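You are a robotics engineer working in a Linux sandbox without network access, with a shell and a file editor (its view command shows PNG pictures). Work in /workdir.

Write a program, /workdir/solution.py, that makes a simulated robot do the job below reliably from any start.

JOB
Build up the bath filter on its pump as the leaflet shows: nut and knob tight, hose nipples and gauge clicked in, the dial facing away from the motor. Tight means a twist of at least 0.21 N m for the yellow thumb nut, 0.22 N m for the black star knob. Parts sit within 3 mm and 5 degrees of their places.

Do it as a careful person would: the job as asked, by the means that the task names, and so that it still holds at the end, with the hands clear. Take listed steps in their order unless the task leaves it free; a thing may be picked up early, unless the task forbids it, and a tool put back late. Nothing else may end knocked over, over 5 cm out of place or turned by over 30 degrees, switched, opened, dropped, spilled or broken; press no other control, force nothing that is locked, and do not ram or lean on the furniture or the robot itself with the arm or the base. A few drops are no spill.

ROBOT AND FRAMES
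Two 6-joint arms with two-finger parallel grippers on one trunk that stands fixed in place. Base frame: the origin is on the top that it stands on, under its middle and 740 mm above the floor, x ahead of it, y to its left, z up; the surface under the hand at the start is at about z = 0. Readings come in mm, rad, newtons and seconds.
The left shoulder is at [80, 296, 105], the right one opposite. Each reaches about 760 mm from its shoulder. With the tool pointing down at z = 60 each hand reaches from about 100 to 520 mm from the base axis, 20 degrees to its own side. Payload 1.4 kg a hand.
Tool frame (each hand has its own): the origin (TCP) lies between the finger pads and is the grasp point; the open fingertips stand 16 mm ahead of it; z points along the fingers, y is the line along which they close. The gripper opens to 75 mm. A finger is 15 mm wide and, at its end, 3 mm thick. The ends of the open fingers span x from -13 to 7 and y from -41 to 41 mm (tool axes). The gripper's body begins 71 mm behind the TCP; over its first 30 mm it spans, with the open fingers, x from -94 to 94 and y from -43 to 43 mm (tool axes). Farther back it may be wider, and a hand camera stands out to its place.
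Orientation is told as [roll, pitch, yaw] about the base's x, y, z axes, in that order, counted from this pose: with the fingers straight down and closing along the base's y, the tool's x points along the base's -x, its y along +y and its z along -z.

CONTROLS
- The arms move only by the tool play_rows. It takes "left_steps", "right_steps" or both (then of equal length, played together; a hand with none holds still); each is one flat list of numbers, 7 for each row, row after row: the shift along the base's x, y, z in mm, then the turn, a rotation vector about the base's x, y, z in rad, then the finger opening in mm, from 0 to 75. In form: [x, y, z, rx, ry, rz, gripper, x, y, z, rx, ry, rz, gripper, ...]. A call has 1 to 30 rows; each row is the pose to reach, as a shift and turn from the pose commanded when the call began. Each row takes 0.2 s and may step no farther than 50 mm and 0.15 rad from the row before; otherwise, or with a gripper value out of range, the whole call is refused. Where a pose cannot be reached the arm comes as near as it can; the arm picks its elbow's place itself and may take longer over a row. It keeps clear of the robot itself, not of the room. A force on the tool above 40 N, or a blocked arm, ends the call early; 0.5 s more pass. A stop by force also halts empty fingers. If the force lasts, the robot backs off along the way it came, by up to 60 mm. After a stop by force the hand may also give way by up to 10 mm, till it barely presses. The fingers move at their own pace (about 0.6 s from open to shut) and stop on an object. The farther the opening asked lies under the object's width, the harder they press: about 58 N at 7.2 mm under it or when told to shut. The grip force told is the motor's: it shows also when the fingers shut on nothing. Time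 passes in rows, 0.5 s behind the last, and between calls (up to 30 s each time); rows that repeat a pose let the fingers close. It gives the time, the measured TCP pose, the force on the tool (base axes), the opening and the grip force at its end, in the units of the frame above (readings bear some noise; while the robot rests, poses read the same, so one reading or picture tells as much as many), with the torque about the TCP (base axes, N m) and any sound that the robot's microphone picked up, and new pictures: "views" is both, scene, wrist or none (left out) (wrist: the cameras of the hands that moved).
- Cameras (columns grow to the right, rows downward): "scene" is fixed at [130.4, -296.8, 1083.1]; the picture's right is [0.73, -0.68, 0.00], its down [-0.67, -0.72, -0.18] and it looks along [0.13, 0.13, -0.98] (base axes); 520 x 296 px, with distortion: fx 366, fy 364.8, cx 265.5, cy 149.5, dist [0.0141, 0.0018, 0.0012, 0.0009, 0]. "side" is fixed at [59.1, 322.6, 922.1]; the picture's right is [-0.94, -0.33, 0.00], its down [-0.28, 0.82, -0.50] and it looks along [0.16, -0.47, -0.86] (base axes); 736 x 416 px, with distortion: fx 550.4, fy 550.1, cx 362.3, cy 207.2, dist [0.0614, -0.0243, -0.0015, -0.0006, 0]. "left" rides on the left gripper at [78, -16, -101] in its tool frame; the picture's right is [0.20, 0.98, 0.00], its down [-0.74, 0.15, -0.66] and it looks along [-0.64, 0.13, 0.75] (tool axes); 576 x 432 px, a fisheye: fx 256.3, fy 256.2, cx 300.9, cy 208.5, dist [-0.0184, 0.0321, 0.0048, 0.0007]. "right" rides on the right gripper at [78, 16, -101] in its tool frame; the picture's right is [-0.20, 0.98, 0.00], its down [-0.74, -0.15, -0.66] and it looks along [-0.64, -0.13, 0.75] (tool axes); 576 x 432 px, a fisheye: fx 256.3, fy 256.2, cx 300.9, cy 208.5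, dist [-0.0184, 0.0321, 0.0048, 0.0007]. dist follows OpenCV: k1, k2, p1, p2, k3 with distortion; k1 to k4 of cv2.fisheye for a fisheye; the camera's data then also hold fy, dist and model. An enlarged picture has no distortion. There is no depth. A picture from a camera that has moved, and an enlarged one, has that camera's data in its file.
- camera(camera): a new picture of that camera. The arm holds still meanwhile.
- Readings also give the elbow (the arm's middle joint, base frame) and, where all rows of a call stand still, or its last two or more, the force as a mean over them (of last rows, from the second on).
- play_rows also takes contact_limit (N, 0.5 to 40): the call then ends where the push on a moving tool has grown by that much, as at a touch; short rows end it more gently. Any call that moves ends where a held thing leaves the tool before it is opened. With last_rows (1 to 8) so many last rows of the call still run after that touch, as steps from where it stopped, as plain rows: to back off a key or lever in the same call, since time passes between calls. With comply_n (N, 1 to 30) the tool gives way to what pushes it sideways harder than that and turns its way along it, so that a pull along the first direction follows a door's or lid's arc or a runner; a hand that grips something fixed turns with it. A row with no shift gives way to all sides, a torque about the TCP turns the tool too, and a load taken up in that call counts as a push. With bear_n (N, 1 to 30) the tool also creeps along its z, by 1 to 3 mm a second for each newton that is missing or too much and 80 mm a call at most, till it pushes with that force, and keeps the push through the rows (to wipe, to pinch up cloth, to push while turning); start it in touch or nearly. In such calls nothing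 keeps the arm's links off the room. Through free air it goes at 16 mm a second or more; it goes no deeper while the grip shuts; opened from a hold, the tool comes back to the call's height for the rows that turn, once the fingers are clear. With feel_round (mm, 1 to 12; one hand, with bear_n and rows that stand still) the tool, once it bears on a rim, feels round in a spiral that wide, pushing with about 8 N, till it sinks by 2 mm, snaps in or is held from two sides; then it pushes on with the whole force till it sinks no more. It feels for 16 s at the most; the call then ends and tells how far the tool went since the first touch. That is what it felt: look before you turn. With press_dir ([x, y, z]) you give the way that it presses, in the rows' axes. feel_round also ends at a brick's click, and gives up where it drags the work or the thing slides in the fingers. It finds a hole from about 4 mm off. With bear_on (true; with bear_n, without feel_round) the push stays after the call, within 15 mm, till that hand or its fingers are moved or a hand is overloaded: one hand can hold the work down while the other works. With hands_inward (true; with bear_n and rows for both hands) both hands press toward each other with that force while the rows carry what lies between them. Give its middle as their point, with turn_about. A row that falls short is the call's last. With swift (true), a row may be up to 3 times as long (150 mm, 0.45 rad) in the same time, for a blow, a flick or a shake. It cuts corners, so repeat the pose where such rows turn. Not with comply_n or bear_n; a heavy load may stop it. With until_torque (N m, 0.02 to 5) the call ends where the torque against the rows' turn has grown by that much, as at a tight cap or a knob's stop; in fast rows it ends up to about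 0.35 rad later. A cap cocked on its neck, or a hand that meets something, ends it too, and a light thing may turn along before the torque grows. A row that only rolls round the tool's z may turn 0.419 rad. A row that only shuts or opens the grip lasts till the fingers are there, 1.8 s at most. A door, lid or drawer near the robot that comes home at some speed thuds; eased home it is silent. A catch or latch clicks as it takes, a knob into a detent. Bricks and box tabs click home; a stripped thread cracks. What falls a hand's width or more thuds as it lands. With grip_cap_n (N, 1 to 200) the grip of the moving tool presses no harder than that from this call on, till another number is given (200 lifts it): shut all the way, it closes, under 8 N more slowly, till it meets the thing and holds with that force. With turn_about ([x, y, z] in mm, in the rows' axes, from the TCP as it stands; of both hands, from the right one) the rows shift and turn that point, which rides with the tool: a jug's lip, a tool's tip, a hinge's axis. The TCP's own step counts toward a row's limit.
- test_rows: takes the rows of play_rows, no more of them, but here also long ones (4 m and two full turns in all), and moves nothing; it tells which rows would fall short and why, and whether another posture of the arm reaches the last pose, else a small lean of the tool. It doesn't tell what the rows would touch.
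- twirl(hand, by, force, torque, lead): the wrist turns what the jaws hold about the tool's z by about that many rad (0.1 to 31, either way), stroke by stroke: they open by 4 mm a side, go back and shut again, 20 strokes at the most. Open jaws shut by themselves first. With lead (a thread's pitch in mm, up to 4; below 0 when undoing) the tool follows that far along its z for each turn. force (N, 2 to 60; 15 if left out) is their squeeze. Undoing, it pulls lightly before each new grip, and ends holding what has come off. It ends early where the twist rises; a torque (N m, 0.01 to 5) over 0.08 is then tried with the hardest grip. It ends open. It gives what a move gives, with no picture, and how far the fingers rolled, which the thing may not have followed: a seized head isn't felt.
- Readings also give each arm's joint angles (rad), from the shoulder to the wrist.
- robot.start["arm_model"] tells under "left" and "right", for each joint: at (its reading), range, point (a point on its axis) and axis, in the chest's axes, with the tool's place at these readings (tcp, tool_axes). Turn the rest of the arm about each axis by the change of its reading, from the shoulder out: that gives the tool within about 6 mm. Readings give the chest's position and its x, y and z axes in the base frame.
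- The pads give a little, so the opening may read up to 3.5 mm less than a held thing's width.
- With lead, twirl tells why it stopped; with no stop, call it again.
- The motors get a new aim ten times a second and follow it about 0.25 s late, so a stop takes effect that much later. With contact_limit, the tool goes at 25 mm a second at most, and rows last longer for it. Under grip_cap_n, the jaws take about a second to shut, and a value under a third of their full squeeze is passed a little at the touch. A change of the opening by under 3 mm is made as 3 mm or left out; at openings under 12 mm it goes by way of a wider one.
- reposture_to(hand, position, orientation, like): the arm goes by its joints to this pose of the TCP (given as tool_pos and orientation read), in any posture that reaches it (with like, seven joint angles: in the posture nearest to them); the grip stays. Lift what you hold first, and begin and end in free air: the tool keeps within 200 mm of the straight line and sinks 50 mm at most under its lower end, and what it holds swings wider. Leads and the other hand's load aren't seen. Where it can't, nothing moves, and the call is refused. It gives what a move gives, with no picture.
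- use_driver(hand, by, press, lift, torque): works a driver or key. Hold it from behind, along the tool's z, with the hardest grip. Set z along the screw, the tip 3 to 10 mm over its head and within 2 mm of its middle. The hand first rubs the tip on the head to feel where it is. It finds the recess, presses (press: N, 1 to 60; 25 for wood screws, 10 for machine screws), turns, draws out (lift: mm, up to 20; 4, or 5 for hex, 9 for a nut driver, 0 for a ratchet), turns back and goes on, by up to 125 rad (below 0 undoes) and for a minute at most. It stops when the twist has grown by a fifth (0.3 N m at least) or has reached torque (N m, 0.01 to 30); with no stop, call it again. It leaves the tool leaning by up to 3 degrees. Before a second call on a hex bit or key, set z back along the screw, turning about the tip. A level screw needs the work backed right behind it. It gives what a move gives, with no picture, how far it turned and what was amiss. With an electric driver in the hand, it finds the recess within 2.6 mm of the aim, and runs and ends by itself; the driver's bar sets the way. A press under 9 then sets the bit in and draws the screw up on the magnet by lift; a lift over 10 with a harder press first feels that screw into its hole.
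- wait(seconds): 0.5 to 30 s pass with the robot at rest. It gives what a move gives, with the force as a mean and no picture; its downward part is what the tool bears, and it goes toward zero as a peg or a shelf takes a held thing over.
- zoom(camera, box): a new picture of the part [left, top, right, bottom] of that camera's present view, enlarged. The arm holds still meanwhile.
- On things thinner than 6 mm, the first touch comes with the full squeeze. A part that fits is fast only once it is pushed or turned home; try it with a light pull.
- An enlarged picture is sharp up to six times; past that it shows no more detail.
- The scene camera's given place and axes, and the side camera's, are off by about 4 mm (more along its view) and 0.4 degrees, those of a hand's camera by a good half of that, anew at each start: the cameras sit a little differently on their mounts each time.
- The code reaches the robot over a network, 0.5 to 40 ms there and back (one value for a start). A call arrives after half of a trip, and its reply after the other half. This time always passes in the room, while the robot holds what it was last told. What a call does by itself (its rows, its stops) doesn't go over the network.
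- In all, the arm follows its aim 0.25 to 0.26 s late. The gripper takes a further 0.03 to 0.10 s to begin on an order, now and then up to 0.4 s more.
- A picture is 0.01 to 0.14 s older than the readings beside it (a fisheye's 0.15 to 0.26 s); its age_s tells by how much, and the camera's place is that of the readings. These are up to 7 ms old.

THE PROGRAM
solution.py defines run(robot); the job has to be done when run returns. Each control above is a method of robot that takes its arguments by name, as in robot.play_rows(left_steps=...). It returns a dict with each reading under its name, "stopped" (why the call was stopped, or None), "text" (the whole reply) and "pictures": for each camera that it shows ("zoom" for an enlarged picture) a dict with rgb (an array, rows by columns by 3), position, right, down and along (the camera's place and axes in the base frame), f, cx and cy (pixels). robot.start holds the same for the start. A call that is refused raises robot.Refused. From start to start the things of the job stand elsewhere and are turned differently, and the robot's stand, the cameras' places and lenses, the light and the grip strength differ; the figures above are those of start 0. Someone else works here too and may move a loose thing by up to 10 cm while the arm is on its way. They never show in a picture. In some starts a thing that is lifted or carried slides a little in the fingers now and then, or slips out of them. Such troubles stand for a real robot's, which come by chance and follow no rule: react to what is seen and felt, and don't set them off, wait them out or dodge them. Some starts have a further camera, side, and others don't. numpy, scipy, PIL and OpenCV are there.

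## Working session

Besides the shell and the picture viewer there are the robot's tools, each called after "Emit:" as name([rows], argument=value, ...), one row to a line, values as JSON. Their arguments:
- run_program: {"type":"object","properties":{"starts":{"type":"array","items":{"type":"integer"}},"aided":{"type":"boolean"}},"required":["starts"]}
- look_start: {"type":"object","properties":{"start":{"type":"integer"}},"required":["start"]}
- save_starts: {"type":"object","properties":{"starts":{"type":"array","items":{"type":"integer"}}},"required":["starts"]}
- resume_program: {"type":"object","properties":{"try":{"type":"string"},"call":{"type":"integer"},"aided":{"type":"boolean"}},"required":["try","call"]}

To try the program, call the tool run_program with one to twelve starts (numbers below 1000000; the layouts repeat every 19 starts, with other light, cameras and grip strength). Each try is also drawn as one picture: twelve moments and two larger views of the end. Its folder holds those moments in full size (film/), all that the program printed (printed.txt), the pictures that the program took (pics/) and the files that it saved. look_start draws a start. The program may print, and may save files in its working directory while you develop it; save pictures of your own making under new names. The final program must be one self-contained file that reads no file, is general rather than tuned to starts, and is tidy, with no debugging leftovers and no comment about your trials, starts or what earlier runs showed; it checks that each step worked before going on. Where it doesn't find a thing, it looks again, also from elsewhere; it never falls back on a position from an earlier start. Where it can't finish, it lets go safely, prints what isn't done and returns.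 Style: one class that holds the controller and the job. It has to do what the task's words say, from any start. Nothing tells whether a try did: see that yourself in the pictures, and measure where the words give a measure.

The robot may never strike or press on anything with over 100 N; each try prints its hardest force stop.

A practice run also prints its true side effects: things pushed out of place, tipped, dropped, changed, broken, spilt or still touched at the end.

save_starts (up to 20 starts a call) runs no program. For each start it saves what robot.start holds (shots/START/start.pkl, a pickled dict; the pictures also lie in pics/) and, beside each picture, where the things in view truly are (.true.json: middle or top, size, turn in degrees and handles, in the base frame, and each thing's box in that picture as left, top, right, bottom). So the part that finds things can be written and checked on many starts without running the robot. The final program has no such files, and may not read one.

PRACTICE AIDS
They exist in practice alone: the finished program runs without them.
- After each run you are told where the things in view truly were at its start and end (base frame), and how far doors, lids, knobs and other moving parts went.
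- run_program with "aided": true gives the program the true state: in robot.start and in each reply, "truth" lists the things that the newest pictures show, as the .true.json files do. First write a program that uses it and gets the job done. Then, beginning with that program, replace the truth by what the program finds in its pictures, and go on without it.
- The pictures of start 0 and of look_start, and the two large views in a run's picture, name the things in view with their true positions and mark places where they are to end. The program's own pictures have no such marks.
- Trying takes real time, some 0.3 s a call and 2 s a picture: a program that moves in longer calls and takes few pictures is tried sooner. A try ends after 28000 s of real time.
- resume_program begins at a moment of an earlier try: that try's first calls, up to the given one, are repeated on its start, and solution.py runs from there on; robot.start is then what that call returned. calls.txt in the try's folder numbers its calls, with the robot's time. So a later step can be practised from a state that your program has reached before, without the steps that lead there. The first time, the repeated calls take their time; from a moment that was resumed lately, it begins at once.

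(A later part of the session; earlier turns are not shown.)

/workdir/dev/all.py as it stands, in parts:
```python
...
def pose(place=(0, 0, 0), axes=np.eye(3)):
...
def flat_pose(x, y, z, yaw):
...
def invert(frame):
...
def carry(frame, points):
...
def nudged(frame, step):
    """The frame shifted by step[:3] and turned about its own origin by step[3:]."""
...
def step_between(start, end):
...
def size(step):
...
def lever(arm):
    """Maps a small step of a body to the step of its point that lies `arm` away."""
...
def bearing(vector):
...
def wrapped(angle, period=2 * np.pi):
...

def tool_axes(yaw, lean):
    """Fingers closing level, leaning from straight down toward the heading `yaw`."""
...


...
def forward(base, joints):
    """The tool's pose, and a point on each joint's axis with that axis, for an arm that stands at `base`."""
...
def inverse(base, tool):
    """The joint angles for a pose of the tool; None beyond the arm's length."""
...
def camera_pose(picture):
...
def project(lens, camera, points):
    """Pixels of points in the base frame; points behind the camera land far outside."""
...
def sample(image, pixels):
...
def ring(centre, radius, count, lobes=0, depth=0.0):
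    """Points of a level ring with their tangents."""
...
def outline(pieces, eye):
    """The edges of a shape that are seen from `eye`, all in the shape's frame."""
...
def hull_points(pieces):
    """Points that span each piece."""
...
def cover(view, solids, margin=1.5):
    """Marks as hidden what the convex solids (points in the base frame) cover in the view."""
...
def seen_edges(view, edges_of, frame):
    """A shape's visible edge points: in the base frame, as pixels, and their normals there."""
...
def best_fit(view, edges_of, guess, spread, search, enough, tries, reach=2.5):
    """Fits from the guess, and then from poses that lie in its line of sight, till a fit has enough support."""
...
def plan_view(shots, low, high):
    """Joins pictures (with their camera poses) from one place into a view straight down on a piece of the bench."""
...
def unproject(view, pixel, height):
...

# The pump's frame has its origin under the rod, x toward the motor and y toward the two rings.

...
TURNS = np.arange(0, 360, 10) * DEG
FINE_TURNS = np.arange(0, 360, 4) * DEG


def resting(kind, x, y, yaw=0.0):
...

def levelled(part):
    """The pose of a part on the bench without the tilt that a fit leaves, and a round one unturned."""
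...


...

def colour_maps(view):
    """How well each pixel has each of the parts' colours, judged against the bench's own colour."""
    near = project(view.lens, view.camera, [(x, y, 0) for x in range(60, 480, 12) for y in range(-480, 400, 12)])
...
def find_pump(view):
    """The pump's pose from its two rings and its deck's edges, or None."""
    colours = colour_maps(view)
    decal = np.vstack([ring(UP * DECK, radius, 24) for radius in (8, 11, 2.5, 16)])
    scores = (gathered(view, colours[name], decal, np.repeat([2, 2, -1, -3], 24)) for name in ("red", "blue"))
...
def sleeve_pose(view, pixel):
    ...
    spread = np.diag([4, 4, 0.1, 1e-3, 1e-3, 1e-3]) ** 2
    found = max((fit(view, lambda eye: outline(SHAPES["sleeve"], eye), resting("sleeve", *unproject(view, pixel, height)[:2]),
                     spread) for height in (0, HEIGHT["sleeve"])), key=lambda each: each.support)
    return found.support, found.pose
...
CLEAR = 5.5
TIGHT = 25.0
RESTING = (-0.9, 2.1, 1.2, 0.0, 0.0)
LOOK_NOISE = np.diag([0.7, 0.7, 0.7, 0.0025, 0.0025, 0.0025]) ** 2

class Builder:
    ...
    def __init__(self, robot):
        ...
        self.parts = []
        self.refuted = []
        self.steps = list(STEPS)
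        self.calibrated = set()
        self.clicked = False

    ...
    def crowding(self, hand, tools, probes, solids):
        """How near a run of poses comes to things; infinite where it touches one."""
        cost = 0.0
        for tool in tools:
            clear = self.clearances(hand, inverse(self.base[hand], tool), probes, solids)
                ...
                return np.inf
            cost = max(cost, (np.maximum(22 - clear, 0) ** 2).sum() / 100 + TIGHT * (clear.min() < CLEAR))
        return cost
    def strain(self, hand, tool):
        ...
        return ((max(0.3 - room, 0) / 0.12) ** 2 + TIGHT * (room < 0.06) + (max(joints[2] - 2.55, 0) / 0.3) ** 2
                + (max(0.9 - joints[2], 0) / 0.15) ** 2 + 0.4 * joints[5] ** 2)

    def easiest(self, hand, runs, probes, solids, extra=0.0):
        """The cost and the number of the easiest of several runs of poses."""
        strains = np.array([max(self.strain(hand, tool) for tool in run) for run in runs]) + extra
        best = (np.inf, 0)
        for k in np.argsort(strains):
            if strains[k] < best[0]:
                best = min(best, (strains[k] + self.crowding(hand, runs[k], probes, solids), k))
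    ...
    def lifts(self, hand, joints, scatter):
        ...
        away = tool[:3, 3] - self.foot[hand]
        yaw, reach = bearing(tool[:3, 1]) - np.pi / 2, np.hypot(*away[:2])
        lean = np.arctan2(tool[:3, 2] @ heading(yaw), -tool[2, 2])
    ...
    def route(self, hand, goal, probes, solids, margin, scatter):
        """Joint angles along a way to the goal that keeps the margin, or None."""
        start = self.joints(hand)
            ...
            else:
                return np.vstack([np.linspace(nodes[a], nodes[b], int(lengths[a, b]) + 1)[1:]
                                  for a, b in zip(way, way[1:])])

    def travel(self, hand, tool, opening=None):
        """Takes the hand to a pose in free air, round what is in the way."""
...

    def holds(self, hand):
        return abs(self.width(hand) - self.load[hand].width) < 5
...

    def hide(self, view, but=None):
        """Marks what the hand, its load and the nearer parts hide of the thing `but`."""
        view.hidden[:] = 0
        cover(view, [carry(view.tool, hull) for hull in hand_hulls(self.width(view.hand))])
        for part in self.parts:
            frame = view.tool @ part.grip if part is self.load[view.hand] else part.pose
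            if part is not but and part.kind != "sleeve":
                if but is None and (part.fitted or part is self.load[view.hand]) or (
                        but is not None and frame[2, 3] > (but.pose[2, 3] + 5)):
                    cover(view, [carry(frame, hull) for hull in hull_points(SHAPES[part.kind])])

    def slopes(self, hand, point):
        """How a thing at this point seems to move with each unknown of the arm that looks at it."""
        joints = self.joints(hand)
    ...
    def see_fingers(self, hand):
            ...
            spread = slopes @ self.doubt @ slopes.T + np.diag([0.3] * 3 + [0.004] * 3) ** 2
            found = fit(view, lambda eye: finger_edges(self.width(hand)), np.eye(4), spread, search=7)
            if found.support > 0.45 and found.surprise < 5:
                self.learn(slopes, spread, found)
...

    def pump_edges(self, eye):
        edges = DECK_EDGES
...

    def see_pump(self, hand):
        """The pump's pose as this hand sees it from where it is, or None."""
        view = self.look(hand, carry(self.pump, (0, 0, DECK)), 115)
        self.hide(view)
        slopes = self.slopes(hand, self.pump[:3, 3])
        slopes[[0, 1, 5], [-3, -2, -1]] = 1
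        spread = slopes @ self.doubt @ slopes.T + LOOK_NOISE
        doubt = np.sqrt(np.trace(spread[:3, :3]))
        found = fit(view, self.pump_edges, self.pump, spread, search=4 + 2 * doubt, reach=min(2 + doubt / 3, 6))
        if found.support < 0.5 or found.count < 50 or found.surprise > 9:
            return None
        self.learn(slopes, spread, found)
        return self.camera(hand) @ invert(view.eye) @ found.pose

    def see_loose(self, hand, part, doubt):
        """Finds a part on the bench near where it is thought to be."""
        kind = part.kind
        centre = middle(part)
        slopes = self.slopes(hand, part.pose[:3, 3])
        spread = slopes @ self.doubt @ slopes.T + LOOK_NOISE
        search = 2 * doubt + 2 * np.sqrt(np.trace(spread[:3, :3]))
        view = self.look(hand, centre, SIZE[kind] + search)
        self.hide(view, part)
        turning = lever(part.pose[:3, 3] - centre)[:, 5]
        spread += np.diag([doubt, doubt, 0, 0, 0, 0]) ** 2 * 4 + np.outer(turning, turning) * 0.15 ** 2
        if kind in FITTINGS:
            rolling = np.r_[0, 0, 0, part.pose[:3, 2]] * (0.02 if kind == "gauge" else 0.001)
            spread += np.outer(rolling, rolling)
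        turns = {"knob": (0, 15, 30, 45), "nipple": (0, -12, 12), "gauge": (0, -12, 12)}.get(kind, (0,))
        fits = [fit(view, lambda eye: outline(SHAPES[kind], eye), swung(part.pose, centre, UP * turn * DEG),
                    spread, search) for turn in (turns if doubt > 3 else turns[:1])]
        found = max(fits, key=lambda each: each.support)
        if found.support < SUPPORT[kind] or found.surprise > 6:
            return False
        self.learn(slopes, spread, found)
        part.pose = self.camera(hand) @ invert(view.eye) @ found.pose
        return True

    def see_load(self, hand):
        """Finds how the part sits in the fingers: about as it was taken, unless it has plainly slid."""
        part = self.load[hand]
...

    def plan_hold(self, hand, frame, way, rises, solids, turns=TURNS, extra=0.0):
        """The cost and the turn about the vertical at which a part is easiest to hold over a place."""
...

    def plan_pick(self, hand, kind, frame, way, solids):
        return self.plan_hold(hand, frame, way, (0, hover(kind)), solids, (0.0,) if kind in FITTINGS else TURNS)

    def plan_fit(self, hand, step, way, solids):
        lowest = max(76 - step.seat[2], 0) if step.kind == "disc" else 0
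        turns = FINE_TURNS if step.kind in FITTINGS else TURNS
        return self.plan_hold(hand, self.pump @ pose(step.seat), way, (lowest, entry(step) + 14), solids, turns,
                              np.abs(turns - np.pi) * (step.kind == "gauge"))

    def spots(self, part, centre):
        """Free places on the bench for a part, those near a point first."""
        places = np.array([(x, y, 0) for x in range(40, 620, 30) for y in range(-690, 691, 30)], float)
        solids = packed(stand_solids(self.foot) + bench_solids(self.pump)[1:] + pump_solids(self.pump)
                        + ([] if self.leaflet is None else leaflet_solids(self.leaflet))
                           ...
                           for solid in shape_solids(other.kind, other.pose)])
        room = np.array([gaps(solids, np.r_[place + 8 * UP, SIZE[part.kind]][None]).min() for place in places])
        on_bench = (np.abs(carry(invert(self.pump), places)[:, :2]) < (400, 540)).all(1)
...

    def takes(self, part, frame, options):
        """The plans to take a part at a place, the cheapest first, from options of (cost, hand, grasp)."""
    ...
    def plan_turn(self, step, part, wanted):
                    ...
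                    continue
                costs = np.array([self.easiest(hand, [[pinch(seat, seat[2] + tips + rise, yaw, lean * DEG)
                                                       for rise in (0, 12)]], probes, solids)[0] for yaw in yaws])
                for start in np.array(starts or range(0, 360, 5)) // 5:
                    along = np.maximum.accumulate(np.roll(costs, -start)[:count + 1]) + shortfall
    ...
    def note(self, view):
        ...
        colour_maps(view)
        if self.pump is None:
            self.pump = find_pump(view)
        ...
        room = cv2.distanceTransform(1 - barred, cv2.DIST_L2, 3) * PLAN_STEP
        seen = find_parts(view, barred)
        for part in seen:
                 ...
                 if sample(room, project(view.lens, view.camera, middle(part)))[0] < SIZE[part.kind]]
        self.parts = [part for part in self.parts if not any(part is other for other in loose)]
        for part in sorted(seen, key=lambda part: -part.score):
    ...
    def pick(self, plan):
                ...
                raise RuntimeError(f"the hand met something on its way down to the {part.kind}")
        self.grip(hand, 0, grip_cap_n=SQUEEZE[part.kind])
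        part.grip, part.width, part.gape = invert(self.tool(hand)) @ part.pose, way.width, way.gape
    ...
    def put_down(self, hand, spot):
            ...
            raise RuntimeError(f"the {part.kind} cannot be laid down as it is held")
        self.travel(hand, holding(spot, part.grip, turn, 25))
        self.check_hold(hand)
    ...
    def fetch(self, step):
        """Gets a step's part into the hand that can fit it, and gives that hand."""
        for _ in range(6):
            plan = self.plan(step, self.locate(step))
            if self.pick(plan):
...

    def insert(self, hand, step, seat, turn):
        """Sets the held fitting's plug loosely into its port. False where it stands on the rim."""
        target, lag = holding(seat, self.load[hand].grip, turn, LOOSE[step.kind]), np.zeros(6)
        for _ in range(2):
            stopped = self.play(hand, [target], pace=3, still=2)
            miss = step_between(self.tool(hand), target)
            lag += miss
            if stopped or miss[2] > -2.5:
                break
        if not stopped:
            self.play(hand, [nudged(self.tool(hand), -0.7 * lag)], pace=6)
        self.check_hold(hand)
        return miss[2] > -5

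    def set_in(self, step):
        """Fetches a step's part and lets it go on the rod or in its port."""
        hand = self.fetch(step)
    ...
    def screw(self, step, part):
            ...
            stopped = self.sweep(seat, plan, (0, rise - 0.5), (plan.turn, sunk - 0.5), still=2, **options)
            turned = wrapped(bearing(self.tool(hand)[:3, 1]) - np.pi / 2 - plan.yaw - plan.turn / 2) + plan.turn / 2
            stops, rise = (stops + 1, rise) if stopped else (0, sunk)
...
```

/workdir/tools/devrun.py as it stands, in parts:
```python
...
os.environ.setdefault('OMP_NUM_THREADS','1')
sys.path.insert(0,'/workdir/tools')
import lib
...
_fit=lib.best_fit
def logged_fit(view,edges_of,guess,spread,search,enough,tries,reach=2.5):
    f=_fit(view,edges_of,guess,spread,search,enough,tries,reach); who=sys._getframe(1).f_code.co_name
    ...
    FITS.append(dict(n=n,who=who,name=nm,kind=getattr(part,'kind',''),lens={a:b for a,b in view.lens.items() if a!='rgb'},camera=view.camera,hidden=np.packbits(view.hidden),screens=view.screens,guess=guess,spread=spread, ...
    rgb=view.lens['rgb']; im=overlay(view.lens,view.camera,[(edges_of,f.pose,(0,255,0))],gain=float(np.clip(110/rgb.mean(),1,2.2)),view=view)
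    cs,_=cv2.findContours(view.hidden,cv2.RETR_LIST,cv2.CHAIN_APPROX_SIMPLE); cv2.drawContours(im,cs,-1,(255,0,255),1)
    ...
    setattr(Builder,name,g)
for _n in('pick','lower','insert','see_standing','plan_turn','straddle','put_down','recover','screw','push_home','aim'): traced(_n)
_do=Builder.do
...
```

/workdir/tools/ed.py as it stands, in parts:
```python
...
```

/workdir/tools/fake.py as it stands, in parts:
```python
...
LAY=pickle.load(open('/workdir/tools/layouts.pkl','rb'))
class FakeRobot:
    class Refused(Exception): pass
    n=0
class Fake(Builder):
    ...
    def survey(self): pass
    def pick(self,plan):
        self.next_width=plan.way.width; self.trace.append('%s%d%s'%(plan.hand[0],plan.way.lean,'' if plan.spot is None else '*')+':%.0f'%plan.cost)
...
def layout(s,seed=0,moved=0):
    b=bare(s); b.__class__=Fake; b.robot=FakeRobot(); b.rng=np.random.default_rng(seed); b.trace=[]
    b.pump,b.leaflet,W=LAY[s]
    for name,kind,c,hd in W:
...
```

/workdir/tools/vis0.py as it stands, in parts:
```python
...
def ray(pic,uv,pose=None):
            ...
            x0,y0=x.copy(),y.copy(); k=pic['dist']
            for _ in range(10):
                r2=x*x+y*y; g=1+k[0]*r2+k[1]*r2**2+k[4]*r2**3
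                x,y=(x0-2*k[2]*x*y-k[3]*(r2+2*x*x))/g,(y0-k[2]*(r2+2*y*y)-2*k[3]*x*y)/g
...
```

```bash
cd /workdir; cat > /tmp/e2.py <<'E'
import sys; sys.path.insert(0,'/workdir/tools')
from ed import *
sub('p4','''def levelled(part):''','''def landmarks(kind):
    """A few points of a part that a camera should see."""
    return np.outer((20, 30, 42, 54), UP) if kind in FITTINGS else ring(UP * HEIGHT[kind], BREADTH[kind] / 2, 4)[:, :3]


def levelled(part):''')
sub('p4','''FINE_TURNS = np.arange(0, 360, 4) * DEG
''','''FINE_TURNS = np.arange(0, 360, 4) * DEG
SPOTS = np.array([(x, y, 0) for x in range(40, 620, 30) for y in range(-690, 691, 30)], float)
''')
sub('p5','''        self.refuted = []
''','''        self.refuted = []
        self.bare = np.zeros(len(SPOTS), bool)
        self.shunned = {hand: [] for hand in HANDS}
''')
sub('p5','''        cost = 0.0
        for tool in tools:''','''        cost, berth = 0.0, np.where(np.arange(len(solids[0]) + 1) < 6, 38, 22)
        for tool in tools:''')
sub('p5','np.maximum(22 - clear, 0)','np.maximum(berth - clear, 0)')
sub('p5','''"""How near a run of poses comes to things; infinite where it touches one."""''','''"""How near a run of poses comes to things, the stand above all; infinite where it touches one."""''')
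sub('p5','''                + (max(0.9 - joints[2], 0) / 0.15) ** 2 + 0.4 * joints[5] ** 2)
''','''                + (max(0.9 - joints[2], 0) / 0.15) ** 2 + 0.4 * joints[5] ** 2
                + sum(60 * np.exp(-((joints - other) ** 2).sum() / 0.08) for other in self.shunned[hand]))

    def unseen(self, hand, tools, kind, frame, solids):
        """The share of a part that the solids hide from the hand's camera, for each pose of the tool."""
        eyes = np.array([carry(tool, self.mount[hand][:3, 3]) for tool in tools])
        return np.mean([blocked(solids, point, eyes) for point in carry(frame, landmarks(kind))], 0)
''')
between('p5','    def travel(self','    def holds(','''    def passes(self, hand, tools):
        """Whether the robot lets the arm pass its own body on the way through these poses."""
        chosen = np.linspace(len(tools) - 1, 0, min(len(tools), 30)).astype(int)[::-1]
        rows = [np.r_[step_between(self.reading(hand), self.as_read(hand, tools[k])), OPEN] for k in chosen]
        return "body" not in self.robot.test_rows(**{hand + "_steps": np.ravel(rows).tolist()})["text"]

    def shun(self, hand, tool):
        self.shunned[hand].append(inverse(self.base[hand], tool))

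    def try_travel(self, hand, tool, opening=None, then=()):
        """Takes the hand to a pose in free air. False where there is no way to it and on to the poses `then`."""
        load = self.load[hand]
        widest = max(self.width(hand), opening or 0)
        probes = self.probes(hand, widest, *((load.kind, load.grip) if load else ()))
        goal = inverse(self.base[hand], tool)
        if goal is None:
            return False
        for margin, scatter in ((24, 0), (15, 0), (30, 60), (15, 60), (8, 0), (8, 150)):
            way = self.route(hand, goal, probes, self.solids(hand), margin, scatter)
            if way is not None and self.passes(hand, [*way, *then]):
                break
        else:
            self.shun(hand, tool)
            return False
        stopped = self.play(hand, way, opening, still=3)
        miss = step_between(self.tool(hand), tool)
        if stopped or np.linalg.norm(miss[:3]) > 25 or np.linalg.norm(miss[3:]) > 0.15:
            self.shun(hand, tool)
            raise RuntimeError(f"the {hand} arm was held up: {stopped or 'it fell short'}")
        if np.linalg.norm(miss[:3]) > 3:
            self.settle(hand, tool, 3, 2)
        return True

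    def travel(self, hand, tool, opening=None, then=()):
        if not self.try_travel(hand, tool, opening, then):
            raise RuntimeError(f"there is no clear way for the {hand} arm")

''')
sub('p5','"""Joint angles along a way to the goal that keeps the margin, or None."""','"""The tool\'s poses along a way to the goal (joint angles) that keeps the margin, or None."""')
sub('p5','''                return np.vstack([np.linspace(nodes[a], nodes[b], int(lengths[a, b]) + 1)[1:]
                                  for a, b in zip(way, way[1:])])''','''                return [forward(self.base[hand], joints)[0] for a, b in zip(way, way[1:])
                        for joints in np.linspace(nodes[a], nodes[b], int(lengths[a, b]) + 1)[1:]]''')
between('p5','    def hide(self','    def slopes(','''    def hide(self, view, but=None):
        """Marks what the hand and its load hide, and what the pump and the other parts hide of the part `but`."""
        load, hulls = self.load[view.hand], hand_hulls(self.width(view.hand))
        if load is not None and load is not but and load.kind != "sleeve":
            hulls += [carry(load.grip, hull) for hull in hull_points(SHAPES[load.kind])]
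        cover(view, [carry(view.tool, hull) for hull in hulls])
        if but is not None and but is not load:
            others = [part for part in self.parts if part is not but and (part.fitted or part.kind != "sleeve")
                      and not (part.kind == but.kind == "disc" and part.fitted and but.fitted)]
            view.screens = screens(pump_solids(self.pump)
                                   + [solid for part in others for solid in shape_solids(part.kind, part.pose)])

''')
sub('p5','''found = fit(view, lambda eye: finger_edges(self.width(hand)), np.eye(4), spread, search=7)
            if found.support > 0.45 and found.surprise < 5:''','''found = best_fit(view, lambda eye: finger_edges(self.width(hand)), np.eye(4), spread, 7, 0.85, 6)
            if found.support > 0.6:''')
between('p5','    def pump_edges(self',None,'''    def see_pump(self, hand):
        """The pump's pose as this hand sees it from where it is, or None."""
        view = self.look(hand, carry(self.pump, (0, 0, DECK)), 115)
        self.hide(view)
        slopes = self.slopes(hand, self.pump[:3, 3])
        slopes[[0, 1, 5], [-3, -2, -1]] = 1
        spread = slopes @ self.doubt @ slopes.T + LOOK_NOISE
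        doubt = np.sqrt(np.trace(spread[:3, :3]))
        standing = screens(pump_solids(np.eye(4))[3:] + [solid for part in self.parts if part.fitted for solid
                                                         in shape_solids(part.kind, invert(self.pump) @ part.pose)])
        found = best_fit(view, lambda eye: DECK_EDGES[~blocked(standing, eye, DECK_EDGES[:, :3])], self.pump, spread,
                         4 + 2 * doubt, SUPPORT["pump"], 16, min(2 + doubt / 3, 6))
        if found.support < 0.8 * SUPPORT["pump"] or found.count < 25:
            return None
        self.learn(slopes, spread, found)
        return self.camera(hand) @ invert(view.eye) @ found.pose

    def see_loose(self, hand, part, doubt):
        """Finds a part on the bench near where it is thought to be. False where it is plainly not there."""
        kind, centre = part.kind, middle(part)
        slopes = self.slopes(hand, part.pose[:3, 3])
        spread = slopes @ self.doubt @ slopes.T + LOOK_NOISE
        search = 2 * doubt + 2 * np.sqrt(np.trace(spread[:3, :3]))
        view = self.look(hand, centre, SIZE[kind] + search)
        self.hide(view, part)
        turning = lever(part.pose[:3, 3] - centre)[:, 5] * doubt * (0.06 if kind == "knob" else 0.025)
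        rolling = np.r_[0, 0, 0, part.pose[:3, 2]] * 0.02 * (kind == "gauge")
        spread += np.diag([doubt, doubt, 0, 0, 0, 0]) ** 2 * 4 + np.outer(turning, turning) + np.outer(rolling, rolling)
        if len(seen_edges(view, edges_of(kind), part.pose)[0]) < FEW_EDGES:
            return True
        found = best_fit(view, edges_of(kind), part.pose, spread, search, SUPPORT[kind], 12)
        if found.support < FAIR * SUPPORT[kind]:
            return False
        if found.support > 0.9 * SUPPORT[kind]:
            self.learn(slopes, spread, found)
        part.pose = self.camera(hand) @ invert(view.eye) @ found.pose
        return True

    def see_load(self, hand):
        """Finds how the part sits in the fingers: about as it was taken, unless it has plainly slid."""
        part = self.load[hand]
        part.pose, sound = self.tool(hand) @ part.grip, SUPPORT[part.kind]
        view = self.look(hand, middle(part), SIZE[part.kind] + 10)
        self.hide(view, part)
        view.camera = invert(view.tool) @ view.camera
        pads = lever(part.taken[:3, 3] - (2, 0, 10))
        still, slid = (pads @ np.diag([slide, 0.4, slide, 0.006, pivot, 0.006]) ** 2 @ pads.T
                       for slide, pivot in ((0.7, 0.015), (4.0, 0.15)))
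        found = best_fit(view, edges_of(part.kind), part.taken, still, 2.5, sound + 0.1, 4)
        if found.support < sound + 0.1:
            other = best_fit(view, edges_of(part.kind), part.taken, slid, 12, 0.9, 12)
            if other.support > max(found.support + 0.15, sound + 0.05):
                found, part.taken = other, other.pose
        if found.support < FAIR * sound:
            return False
        part.grip = found.pose
        return True

    def see_seat(self, hand, step):
        """The place of a step's part as this hand sees it from where it is."""
        pump = self.see_pump(hand)
        return (self.pump if pump is None else pump) @ pose(step.seat)

    def see_standing(self, hand, part, seat, rises):
        """How far over its seat a part that was let go stands, or None where it is plainly not there."""
        kind = part.kind
        guesses = [flat_pose(*seat[:3, 3] + UP * rise, bearing(part.pose[:3, 0])) for rise in rises]
        part.pose = guesses[0]
        view = self.look(hand, middle(part), SIZE[kind] + 14)
        self.hide(view, part)
        if len(seen_edges(view, edges_of(kind), part.pose)[0]) < FEW_EDGES:
            return rises[0]
        spread = np.diag([0.7, 0.7, 1.5, 0.012, 0.012, {"knob": 0.35, "gauge": 0.15}.get(kind, 0.001)]) ** 2
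        found = max((best_fit(view, edges_of(kind), guess, spread, 2, SUPPORT[kind], 8 if kind != "disc" else 2)
                     for guess in guesses), key=lambda each: each.support)
        if found.support < FAIR * SUPPORT[kind]:
            return None
        part.pose = found.pose
        return found.pose[2, 3] - seat[2, 3]
''')
sub('p5','TIGHT = 25.0\n','TIGHT = 25.0\nFEW_EDGES = 40\n')
sub('p3','''# The pump's frame has''','''
def edges_of(kind):
    return lambda eye: outline(SHAPES[kind], eye)


# The pump's frame has''')
sub('p2','edges_of','shape',0)
sub('p4b','''fit(view, lambda eye: outline(SHAPES["sleeve"], eye), resting("sleeve", *unproject(view, pixel, height)[:2]),
                     spread) for height''','''fit(view, edges_of("sleeve"), resting("sleeve", *unproject(view, pixel, height)[:2]), spread)
                 for height''')
# planning
between('p6','    def plan_hold(','    def plan_fit(','''    def plan_pick(self, hand, kind, frame, way, solids):
        """The cost and the turn about the vertical at which a part is easiest to see and take at a place."""
        turns = (0.0,) if kind in FITTINGS else TURNS
        runs = [[holding(frame, way.grip, turn, rise) for rise in (0, hover(kind))] for turn in turns]
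        hidden = self.unseen(hand, [run[1] for run in runs], kind, frame, solids)
        cost, best = self.easiest(hand, runs, self.probes(hand, way.gape), solids, 6 * hidden)
        return cost, turns[best]

''')
sub('p6','''    def plan_fit(self, hand, step, way, solids):
''','''    def plan_fit(self, hand, step, way, solids):
        """The cost and the turn about the vertical at which a part is easiest to bring to its seat."""
''')
sub('p6','''        return self.plan_hold(hand, self.pump @ pose(step.seat), way, (lowest, entry(step) + 14), solids, turns,
                              np.abs(turns - np.pi) * (step.kind == "gauge"))''','''        runs = [[holding(self.pump @ pose(step.seat), way.grip, turn, rise) for rise in (lowest, entry(step) + 14)]
                for turn in turns]
        askew = np.abs(turns - np.pi) * (step.kind == "gauge")
        cost, best = self.easiest(hand, runs, self.probes(hand, way.gape), solids, askew)
        return cost, turns[best]''')
between('p6','        places = np.array([(x, y, 0) for x in range(40','        solids = packed(stand','')
between('p6','        room = np.array([gaps(solids','    def takes(','''        room = np.array([gaps(solids, np.r_[place + 8 * UP, SIZE[part.kind]][None]).min() for place in SPOTS])
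        on_bench = (np.abs(carry(invert(self.pump), SPOTS)[:, :2]) < (400, 540)).all(1)
        order = np.argsort(np.linalg.norm(SPOTS - centre, axis=1) - 3 * np.minimum(room, 45))
        return [SPOTS[k] for k in order if room[k] > 15 and on_bench[k] and self.bare[k]]

''')
sub('p6','''                costs = np.array([self.easiest(hand, [[pinch(seat, seat[2] + tips + rise, yaw, lean * DEG)
                                                       for rise in (0, 12)]], probes, solids)[0] for yaw in yaws])
''','''                runs = [[pinch(seat, seat[2] + tips + rise, yaw, lean * DEG) for rise in (0, 24)] for yaw in yaws]
                costs = np.array([self.easiest(hand, [run], probes, solids)[0] for run in runs])
                costs += 8 * self.unseen(hand, [run[1] for run in runs], step.kind, pose(seat), solids)
''')
# survey
between('p7','        colour_maps(view)\n        if self.pump is None','        if self.pump is None','        colours = colour_maps(view)\n')
between('p7','        seen = find_parts(view, barred)','        self.parts = [part for part in self.parts if not any(part is other for other in loose)]','''        bare = np.float32((1 - np.max([colours[tint] for tint in colours if tint != "clear"], 0)) * (barred == 0))
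        self.bare |= sample(cv2.blur(bare, (41, 41)), project(view.lens, view.camera, SPOTS)) > 0.85
        seen, loose = find_parts(view, barred), self.loose()
        for part in seen:
            part.score *= 0.7 ** sum(part.kind == other.kind and apart(part, other) < 15 for other in self.refuted)
        for part in loose:
            pixel = project(view.lens, view.camera, middle(part))
            gone = sample(room, pixel)[0] > SIZE[part.kind] and sample(cv2.blur(bare, (15, 15)), pixel)[0] > 0.7
            if not gone and not any(other.score > 0.6 and apart(part, other) < 25 for other in seen):
                seen.append(part)
''')
# handling
between('p8','    def pick(self','        self.grip(hand, 0, grip_cap_n=SQUEEZE','''    def confirm(self, hand, part, doubt):
        if not self.see_loose(hand, part, doubt):
            self.refute(part)
            raise RuntimeError(f"the {part.kind} is not where it was")
        part.score = 1.0

    def overlook(self, hand, part, yaw, opening):
        """Goes where the hand's camera looks steeply down on a part, if there is such a place."""
        options = [(turn, lean) for turn in wrapped(TURNS[::3]) for lean in (5, 20, 35, 45)]
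        tools = [pose(middle(part), tool_axes(yaw + turn, lean * DEG)) @ pose((-25 - 0.8 * lean, 0, -80))
                 for turn, lean in options]
        solids = self.solids(hand, part)
        extra = 15 * self.unseen(hand, tools, part.kind, part.pose, solids) + np.abs(options) @ (1.5, 0.12)
        cost, best = self.easiest(hand, [[tool] for tool in tools], self.probes(hand, OPEN), solids, extra)
        return cost < TIGHT and self.try_travel(hand, tools[best], opening)

    def pick(self, plan):
        """Takes a part from the bench. False where a closer look calls for another plan."""
        hand, part, way = plan.hand, plan.part, plan.way

        def target(rise):
            return holding(levelled(part), way.grip, plan.turn, rise)

        def within_reach():
            return self.easiest(hand, [[target(0), target(high)]], self.probes(hand, way.gape),
                                self.solids(hand, part))[0] < np.inf

        high, doubt = hover(part.kind), 6
        self.use(hand)
        hidden = self.unseen(hand, [target(high)], part.kind, part.pose, self.solids(hand, part))[0]
        if (hidden > 0.3 or part.kind in FITTINGS) and self.overlook(hand, part, tool_yaw(target(0)), way.gape):
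            self.confirm(hand, part, doubt)
            doubt = 1
        if not (within_reach() and self.try_travel(hand, target(high), way.gape, [target(0)])):
            return False
        for doubt, rise in ((doubt, high - 21), (1, 0)):
            self.confirm(hand, part, doubt)
            if not within_reach():
                return False
            if self.settle(hand, target(rise), pace=15) or size(step_between(self.tool(hand), target(rise))) > 6:
                self.shun(hand, target(0))
                raise RuntimeError(f"the hand does not get down to the {part.kind}")
''')
sub('p1','''def tool_axes(yaw, lean):''','''def tool_yaw(tool):
    return bearing(tool[:3, 1]) - np.pi / 2


def tool_axes(yaw, lean):''')
sub('p5','yaw, reach = bearing(tool[:3, 1]) - np.pi / 2, np','yaw, reach = tool_yaw(tool), np')
sub('p8','wrapped(bearing(self.tool(hand)[:3, 1]) - np.pi / 2 - plan.yaw','wrapped(tool_yaw(self.tool(hand)) - plan.yaw')
sub('p8','''        for _ in range(6):
            plan = self.plan(step''','''        for _ in range(10):
            plan = self.plan(step''')
sub('p8','self.travel(hand, holding(spot, part.grip, turn, 25))','self.travel(hand, holding(spot, part.grip, turn, 25), then=[holding(spot, part.grip, turn)])')
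between('p8','    def insert(self','    def set_in(','''    def insert(self, hand, step, seat, turn):
        """Lowers the held fitting's plug into its port till it touches. False where it stands on the rim."""
        grip, lag = self.load[hand].grip, np.zeros(6)
        for count, rise in enumerate(LOOSE[step.kind] - np.array([0, 1, 4.5, 8, 11.5])):
            target = holding(seat, grip, turn, rise)
            stopped = self.play(hand, [target], pace=3, still=2)
            miss = step_between(self.tool(hand), target)
            lag += miss
            if stopped or self.clicked or lag[2] < (-2.5 if count else -7):
                break
        if not stopped:
            self.play(hand, [nudged(self.tool(hand), -0.7 * lag)], pace=6)
        self.check_hold(hand)
        return rise - miss[2] < LOOSE[step.kind] + 5

''')
E
python3 /tmp/e2.py; sed -i 's/edges_of,guess/shape,guess/; s/_fit(view,edges_of/_fit(view,shape/; s/\[(edges_of,f.pose/[(shape,f.pose/' tools/devrun.py
python3 - <<'E'
import sys; sys.path.insert(0,'/workdir/tools')
from ed import *
sub('/workdir/tools/fake.py','''    n=0
class Fake''','''    n=0
    def test_rows(self,**k): return {'text':'every row is in reach'}
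class Fake''')
sub('/workdir/tools/fake.py','b.pump,b.leaflet,W=LAY[s]','b.pump,b.leaflet,W=LAY[s]; b.bare[:]=True')
sub('/workdir/tools/devrun.py',"for _n in('pick',","for _n in('overlook','pick',")
E
export OMP_NUM_THREADS=1 OPENBLAS_NUM_THREADS=1; (timeout 550 python3 tools/fake.py 0 1 0 1 2 3 4 5 6 8 | cut -c1-420 > /tmp/f1.txt 2>&1 &  timeout 550 python3 tools/fake.py 0 1 9 10 11 12 13 14 16 | cut -c1-420 > /tmp/f2.txt 2>&1; wait); cat /tmp/f1.txt /tmp/f2.txt
```

```text
0 r31:3 l31:3 l31:4 r31:13 r23:4 l31:5 r-15*:16 l31:4 (r31/15 -140:5) r30:1 r45*:13 r26:3 r28:0 (r34/30 -110:5) r15*:14 r30:6 (r40/-10 65:18) (r20/30 45:10) (r20/-10 10:3) r0*:12 l40:5 (r11/0 0:1) r15*:11 l32:4 (r11/10 0:0) | t=587 calls 264 cpu 94
1 l31:3 l31:3 l31:4 l31:4 l23:4 l31:4 l23:4 (l31/23 -140:6) l30:0 l34:3 l28:0 (l34/30 -105:5) r0*:12 r38:4 (r20/30 56:8) r-15*:13 l32:3 (l11/0 0:2) r0*:11 l32:3 (l11/0 0:2) | t=441 calls 219 cpu 48
2 r31:3 r31:3 r31:4 r31:4 r23:4 r23:4 r-15*:17 r23:4 (r31/15 -140:5) r30:0 r18:9 r28:1 (r34/30 -100:5) r30:5 (r40/-10 69:15) (r20/30 39:6) r15*:15 r32:4 (r11/10 0:1) r0*:11 l32:4 (r11/10 0:0) | t=477 calls 228 cpu 54
3 l31:3 l31:3 l31:4 l23:5 l23:4 l23:8 l31:6 (l31/15 -140:6) l38:1 l26:3 l28:0 (l34/30 -100:6) l30:9 (l40/-10 74:24) (r20/30 74:10) l0*:11 l40:3 (l11/0 0:2) r38*:12 l40:3 (l11/0 0:1) | t=442 calls 215 cpu 40
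4 r31:3 r31:3 r15:10 r31:4 l45*:15 r31:4 r31:4 r31:5 (r31/15 -140:6) r38:1 r34:7 r36:1 (r34/30 -90:7) r0*:15 r30:6 (r40/-10 76:14) (r20/30 40:10) r32:17 r-30*:16 r32:4 (r11/10 0:0) r0*:11 l40:3 (r11/10 0:0) | t=538 calls 243 cpu 65
5 r31:3 r31:4 r31:4 r31:4 r23:4 r23:4 r23:4 (r31/15 -140:5) r30:0 r18:7 r28:1 (r34/30 -100:5) r30:5 (r40/-10 69:15) (r20/30 39:6) r0*:10 r40:3 (r11/10 0:1) r-15*:22 l32:4 (r11/10 0:1) | t=456 calls 217 cpu 43
6 r31:3 r31:3 r31:4 r31:4 r31:4 r23:4 r31:5 (r31/15 -140:5) r30:0 r-15*:10 r26:3 r28:0 (r34/30 -110:5) r-15*:16 r30:5 (r40/-10 64:15) (r20/30 40:6) r32:4 (r11/10 0:1) r0*:12 l32:4 (r11/10 0:0) | t=461 calls 225 cpu 54
8 l31:3 l31:3 l31:4 l31:4 l15:6 l23:4 l31:4 (l31/23 -140:6) l38:0 l26:3 l36:0 (l34/30 -105:5) r15*:14 r30:5 (r20/30 56:8) r32:11 (l11/0 0:2) r30*:12 l32:3 (l11/0 0:2) | t=431 calls 209 cpu 64
9 r31:3 r31:3 r31:4 r31:4 r31:4 r23:4 r15:6 (r31/15 -140:5) r30:0 r26:3 r20:1 (r34/30 -110:5) r30:5 (r40/-10 64:15) (r20/30 40:6) r-15*:13 r32:4 (r11/10 0:1) r0*:11 l32:4 (r11/10 0:0) | t=447 calls 215 cpu 54
10 l31:3 l15:11 l31:4 l31:4 l-15*:16 l23:4 l23:4 l23:4 (l31/23 -140:6) l30:0 l34:4 l36:0 (l34/30 -105:5) l0*:15 r30:5 (r20/30 56:8) r30*:12 l32:4 (l11/0 0:2) l32:3 (l11/0 0:2) | t=454 calls 218 cpu 67
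11 r31:3 r-15*:13 r31:3 r31:4 r31:4 r23:4 r23:4 r23:4 (r31/15 -140:5) r30:0 r18:3 r28:0 (r34/30 -100:5) r30:5 (r40/-10 69:15) (r20/30 39:6) r40:3 (r11/10 0:1) r40:8 (r11/10 0:0) | t=400 calls 198 cpu 46
12 r31:3 r31:3 r31:4 r31:4 r23:4 r31:4 r23:5 (r31/15 -140:5) r30:0 r26:3 r20:1 (r34/30 -100:5) r30:5 (r40/-10 69:15) (r20/30 39:6) r0*:13 l40:3 (r11/10 0:1) r15*:11 l32:4 (r11/10 0:0) | t=471 calls 221 cpu 46
13 l31:3 l31:3 l31:4 l31:4 r38*:14 l23:4 l23:4 r-15*:14 l23:4 (l31/23 -140:6) l30:1 l34:3 l28:0 (l34/30 -105:5) r30:8 (r20/30 56:8) r30*:11 l32:3 (l11/0 0:2) r30*:23 l15*:11 l32:3 (l11/0 0:2) | t=493 calls 241 cpu 66
14 r31:3 r31:3 r31:4 l45*:12 r31:4 r23:4 r31:5 r31:8 (r31/15 -140:5) r30:2 r18:3 r28:0 (r34/30 -100:5) r30:4 (r40/-10 69:15) (r20/30 39:6) r-15*:13 r40:4 (r11/10 0:1) r0*:17 l40:4 (r11/10 0:0) | t=479 calls 227 cpu 62
16 l31:3 l31:3 l31:4 l31:5 l23:4 l-15*:22 l23:4 l23:11 (l31/15 -125:6) r38:1 l26:3 r36:6 (l34/30 -95:6) r38:7 (r20/30 48:8) r15*:12 l32:4 (l11/30 0:3) r30*:15 l32:4 (l11/0 0:1) | t=489 calls 227 cpu 53
```

```bash
cd /workdir; export OMP_NUM_THREADS=1 OPENBLAS_NUM_THREADS=1; cat > /tmp/smoke.py <<'E'
import sys,glob; sys.path.insert(0,'/workdir/tools')
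from mock import *
from PIL import Image
run='024_start8'
L=pickle.load(open(f'/workdir/runs/{run}/log.pkl','rb')); log={}; st={}
for n,name,k,rep in L['log']: st=st|rep; log[n]=(name,k,st)
key=lambda d:(tuple(np.round(d['position'],1)),d['cx'],d['cy'],d['f'])
idx={key(json.load(open(j))):j[:-4]+'png' for j in glob.glob(f'/workdir/runs/{run}/pics/*zoom.json')}
cps=sorted(int(c.split('cp')[-1][:-4]) for c in glob.glob(f'/workdir/runs/{run}/cp*.pkl'))
done=set()
for f in L['fits']:
    tag=(f['who'],f['kind'],f['n']>cps[10])
    if tag in done or f['who']=='see_fingers' or f['n']<cps[1]: continue
    done.add(tag); cp=max(c for c in cps if c<f['n'])
    d=pickle.load(open(f'/workdir/runs/{run}/cp{cp}.pkl','rb')); b=Builder.__new__(Builder); b.__dict__.update(d['b']); b.bare=np.ones(len(SPOTS),bool); b.shunned={h:[] for h in HANDS}
    b.state=dict(b.state,**log[f['n']][2]); h=log[f['n']][1]['camera']
    pic=dict(f['lens'],rgb=np.array(Image.open(idx[key(f['lens'])]).convert('RGB')))
    b.call=lambda *a,**k:{'pictures':{'zoom':pic}}
    t=time.time(); F=[]; bf=lib.best_fit
    def spy(*a): r=bf(*a); F.append('%.2f/%d'%(r.support,r.count)); return r
    lib.best_fit=spy
    part=SimpleNamespace(kind=f['kind'],pose=f['guess'],fitted=f['who']=='see_standing',grip=f['guess'],taken=f['guess'])
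    b.parts=[q for q in b.parts if not f['kind'] or q.fitted or apart(q,part)>25]
    if f['who']=='see_pump': r=b.see_pump(h) is not None
    if f['who']=='see_loose': r=b.see_loose(h,part,6)
    if f['who']=='see_load': b.load[h]=part; r=b.see_load(h)
    if f['who']=='see_standing': r=b.see_standing(h,part,f['guess'],(0,))
    lib.best_fit=bf
    print(tag,'old %.2f'%f['support'],F,r,'%.1fs'%(time.time()-t))
b=bare(8); b.pump=d['b']['pump']; b.parts=[]
for j in range(2):
    v=plan_view([(b.robot.start['pictures']['scene'],camera_pose(b.robot.start['pictures']['scene']))],(-200,-900),(850,900)); b.note(v); print(b.bare.sum(),len(SPOTS))
E
python3 /tmp/smoke.py 2>&1 | cut -c1-200 | tail -40
```

```text
Traceback (most recent call last):
  File "/tmp/smoke.py", line 27, in <module>
    if f['who']=='see_standing': r=b.see_standing(h,part,f['guess'],(0,))
                                   ~~~~~~~~~~~~~~^^^^^^^^^^^^^^^^^^^^^^^^
  File "/workdir/tools/devrun.py", line 100, in g
    print('  [%d] t=%.0f %s ->'%(getattr(self.robot,'n',0),self.state['t'],name),*[('%.2f'%x if isinstance(x,float) else x) for x in (r if isinstance(r,tuple) else [r]) if not isinstance(x,(np.ndarray
                                         ^^^^^^^^^^
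AttributeError: 'Builder' object has no attribute 'robot'. Did you mean: 'foot'?
```

```bash
cd /workdir; export OMP_NUM_THREADS=1 OPENBLAS_NUM_THREADS=1; sed -i "s/b.bare=np.ones/b.robot=None; b.bare=np.ones/" /tmp/smoke.py; python3 /tmp/smoke.py 2>&1 | grep -v "^  \[" | cut -c1-260 | tail -40
```

```text
('see_standing', 'disc', False) old 0.72 ['0.76/192'] 0.8679636928465158 0.3s
('see_loose', 'disc', False) old 0.92 ['0.92/220'] True 0.4s
('see_pump', '', False) old 0.99 ['0.99/243'] True 0.2s
('see_load', 'disc', False) old 0.96 ['0.96/148'] True 0.2s
('see_loose', 'nut', False) old 0.85 ['0.85/179'] True 0.3s
('see_load', 'nut', False) old 0.94 ['0.94/121'] True 0.2s
('see_standing', 'nut', False) old 0.72 ['0.74/159'] 1.576489920350113 0.2s
('see_loose', 'sleeve', False) old 0.57 ['0.68/311'] True 0.3s
('see_load', 'sleeve', False) old 0.56 ['0.55/289', '0.58/290'] True 1.8s
('see_standing', 'sleeve', False) old 0.69 ['0.69/252'] 0.015508532586636647 0.2s
('see_loose', 'lid', False) old 0.94 ['0.94/196'] True 0.3s
('see_load', 'lid', False) old 0.88 ['0.88/146', '0.88/146'] True 2.2s
('see_standing', 'lid', False) old 0.87 ['0.87/178'] 0.0033327079526515035 0.2s
('see_loose', 'knob', False) old 0.77 ['0.78/128'] True 0.2s
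('see_load', 'knob', False) old 0.82 ['0.81/95'] True 0.1s
('see_standing', 'knob', False) old 0.87 ['0.88/126'] 1.231359416315371 0.2s
('see_pump', '', True) old 0.99 ['0.99/158'] True 0.2s
('see_loose', 'gauge', True) old 0.73 ['0.76/210'] True 0.3s
('see_load', 'gauge', True) old 0.90 ['0.91/82'] True 0.2s
('see_standing', 'gauge', True) old 0.69 ['0.85/110'] 1.1940633821778803 0.2s
('see_loose', 'nipple', True) old 0.81 ['0.80/278'] True 0.3s
('see_load', 'nipple', True) old 0.80 ['0.80/70'] True 0.2s
('see_standing', 'nipple', True) old 0.71 ['0.68/176'] 1.9968344086730312 0.3s
pump [332.2  150.91] 0 leaflet True
parts light disc 292,545 0.97 | light lid 327,-76 0.95 | blue disc 310,447 0.93 | yellow nut 252,177 0.93 | blue nipple 180,26 0.85 h155 | dark gauge 220,-263 0.85 h170 | dark knob 153,-78 0.77 | dark disc 260,87 0.76 | red nipple 408,-265 0.51 h-30
349 940
pump [332.2  150.91] 0 leaflet True
parts light disc 292,545 0.97 | light lid 327,-76 0.95 | blue disc 310,447 0.93 | yellow nut 252,177 0.93 | blue nipple 180,26 0.85 h155 | dark gauge 220,-263 0.85 h170 | dark knob 153,-78 0.77 | dark disc 260,87 0.76 | red nipple 408,-265 0.51 h-30
349 940
```

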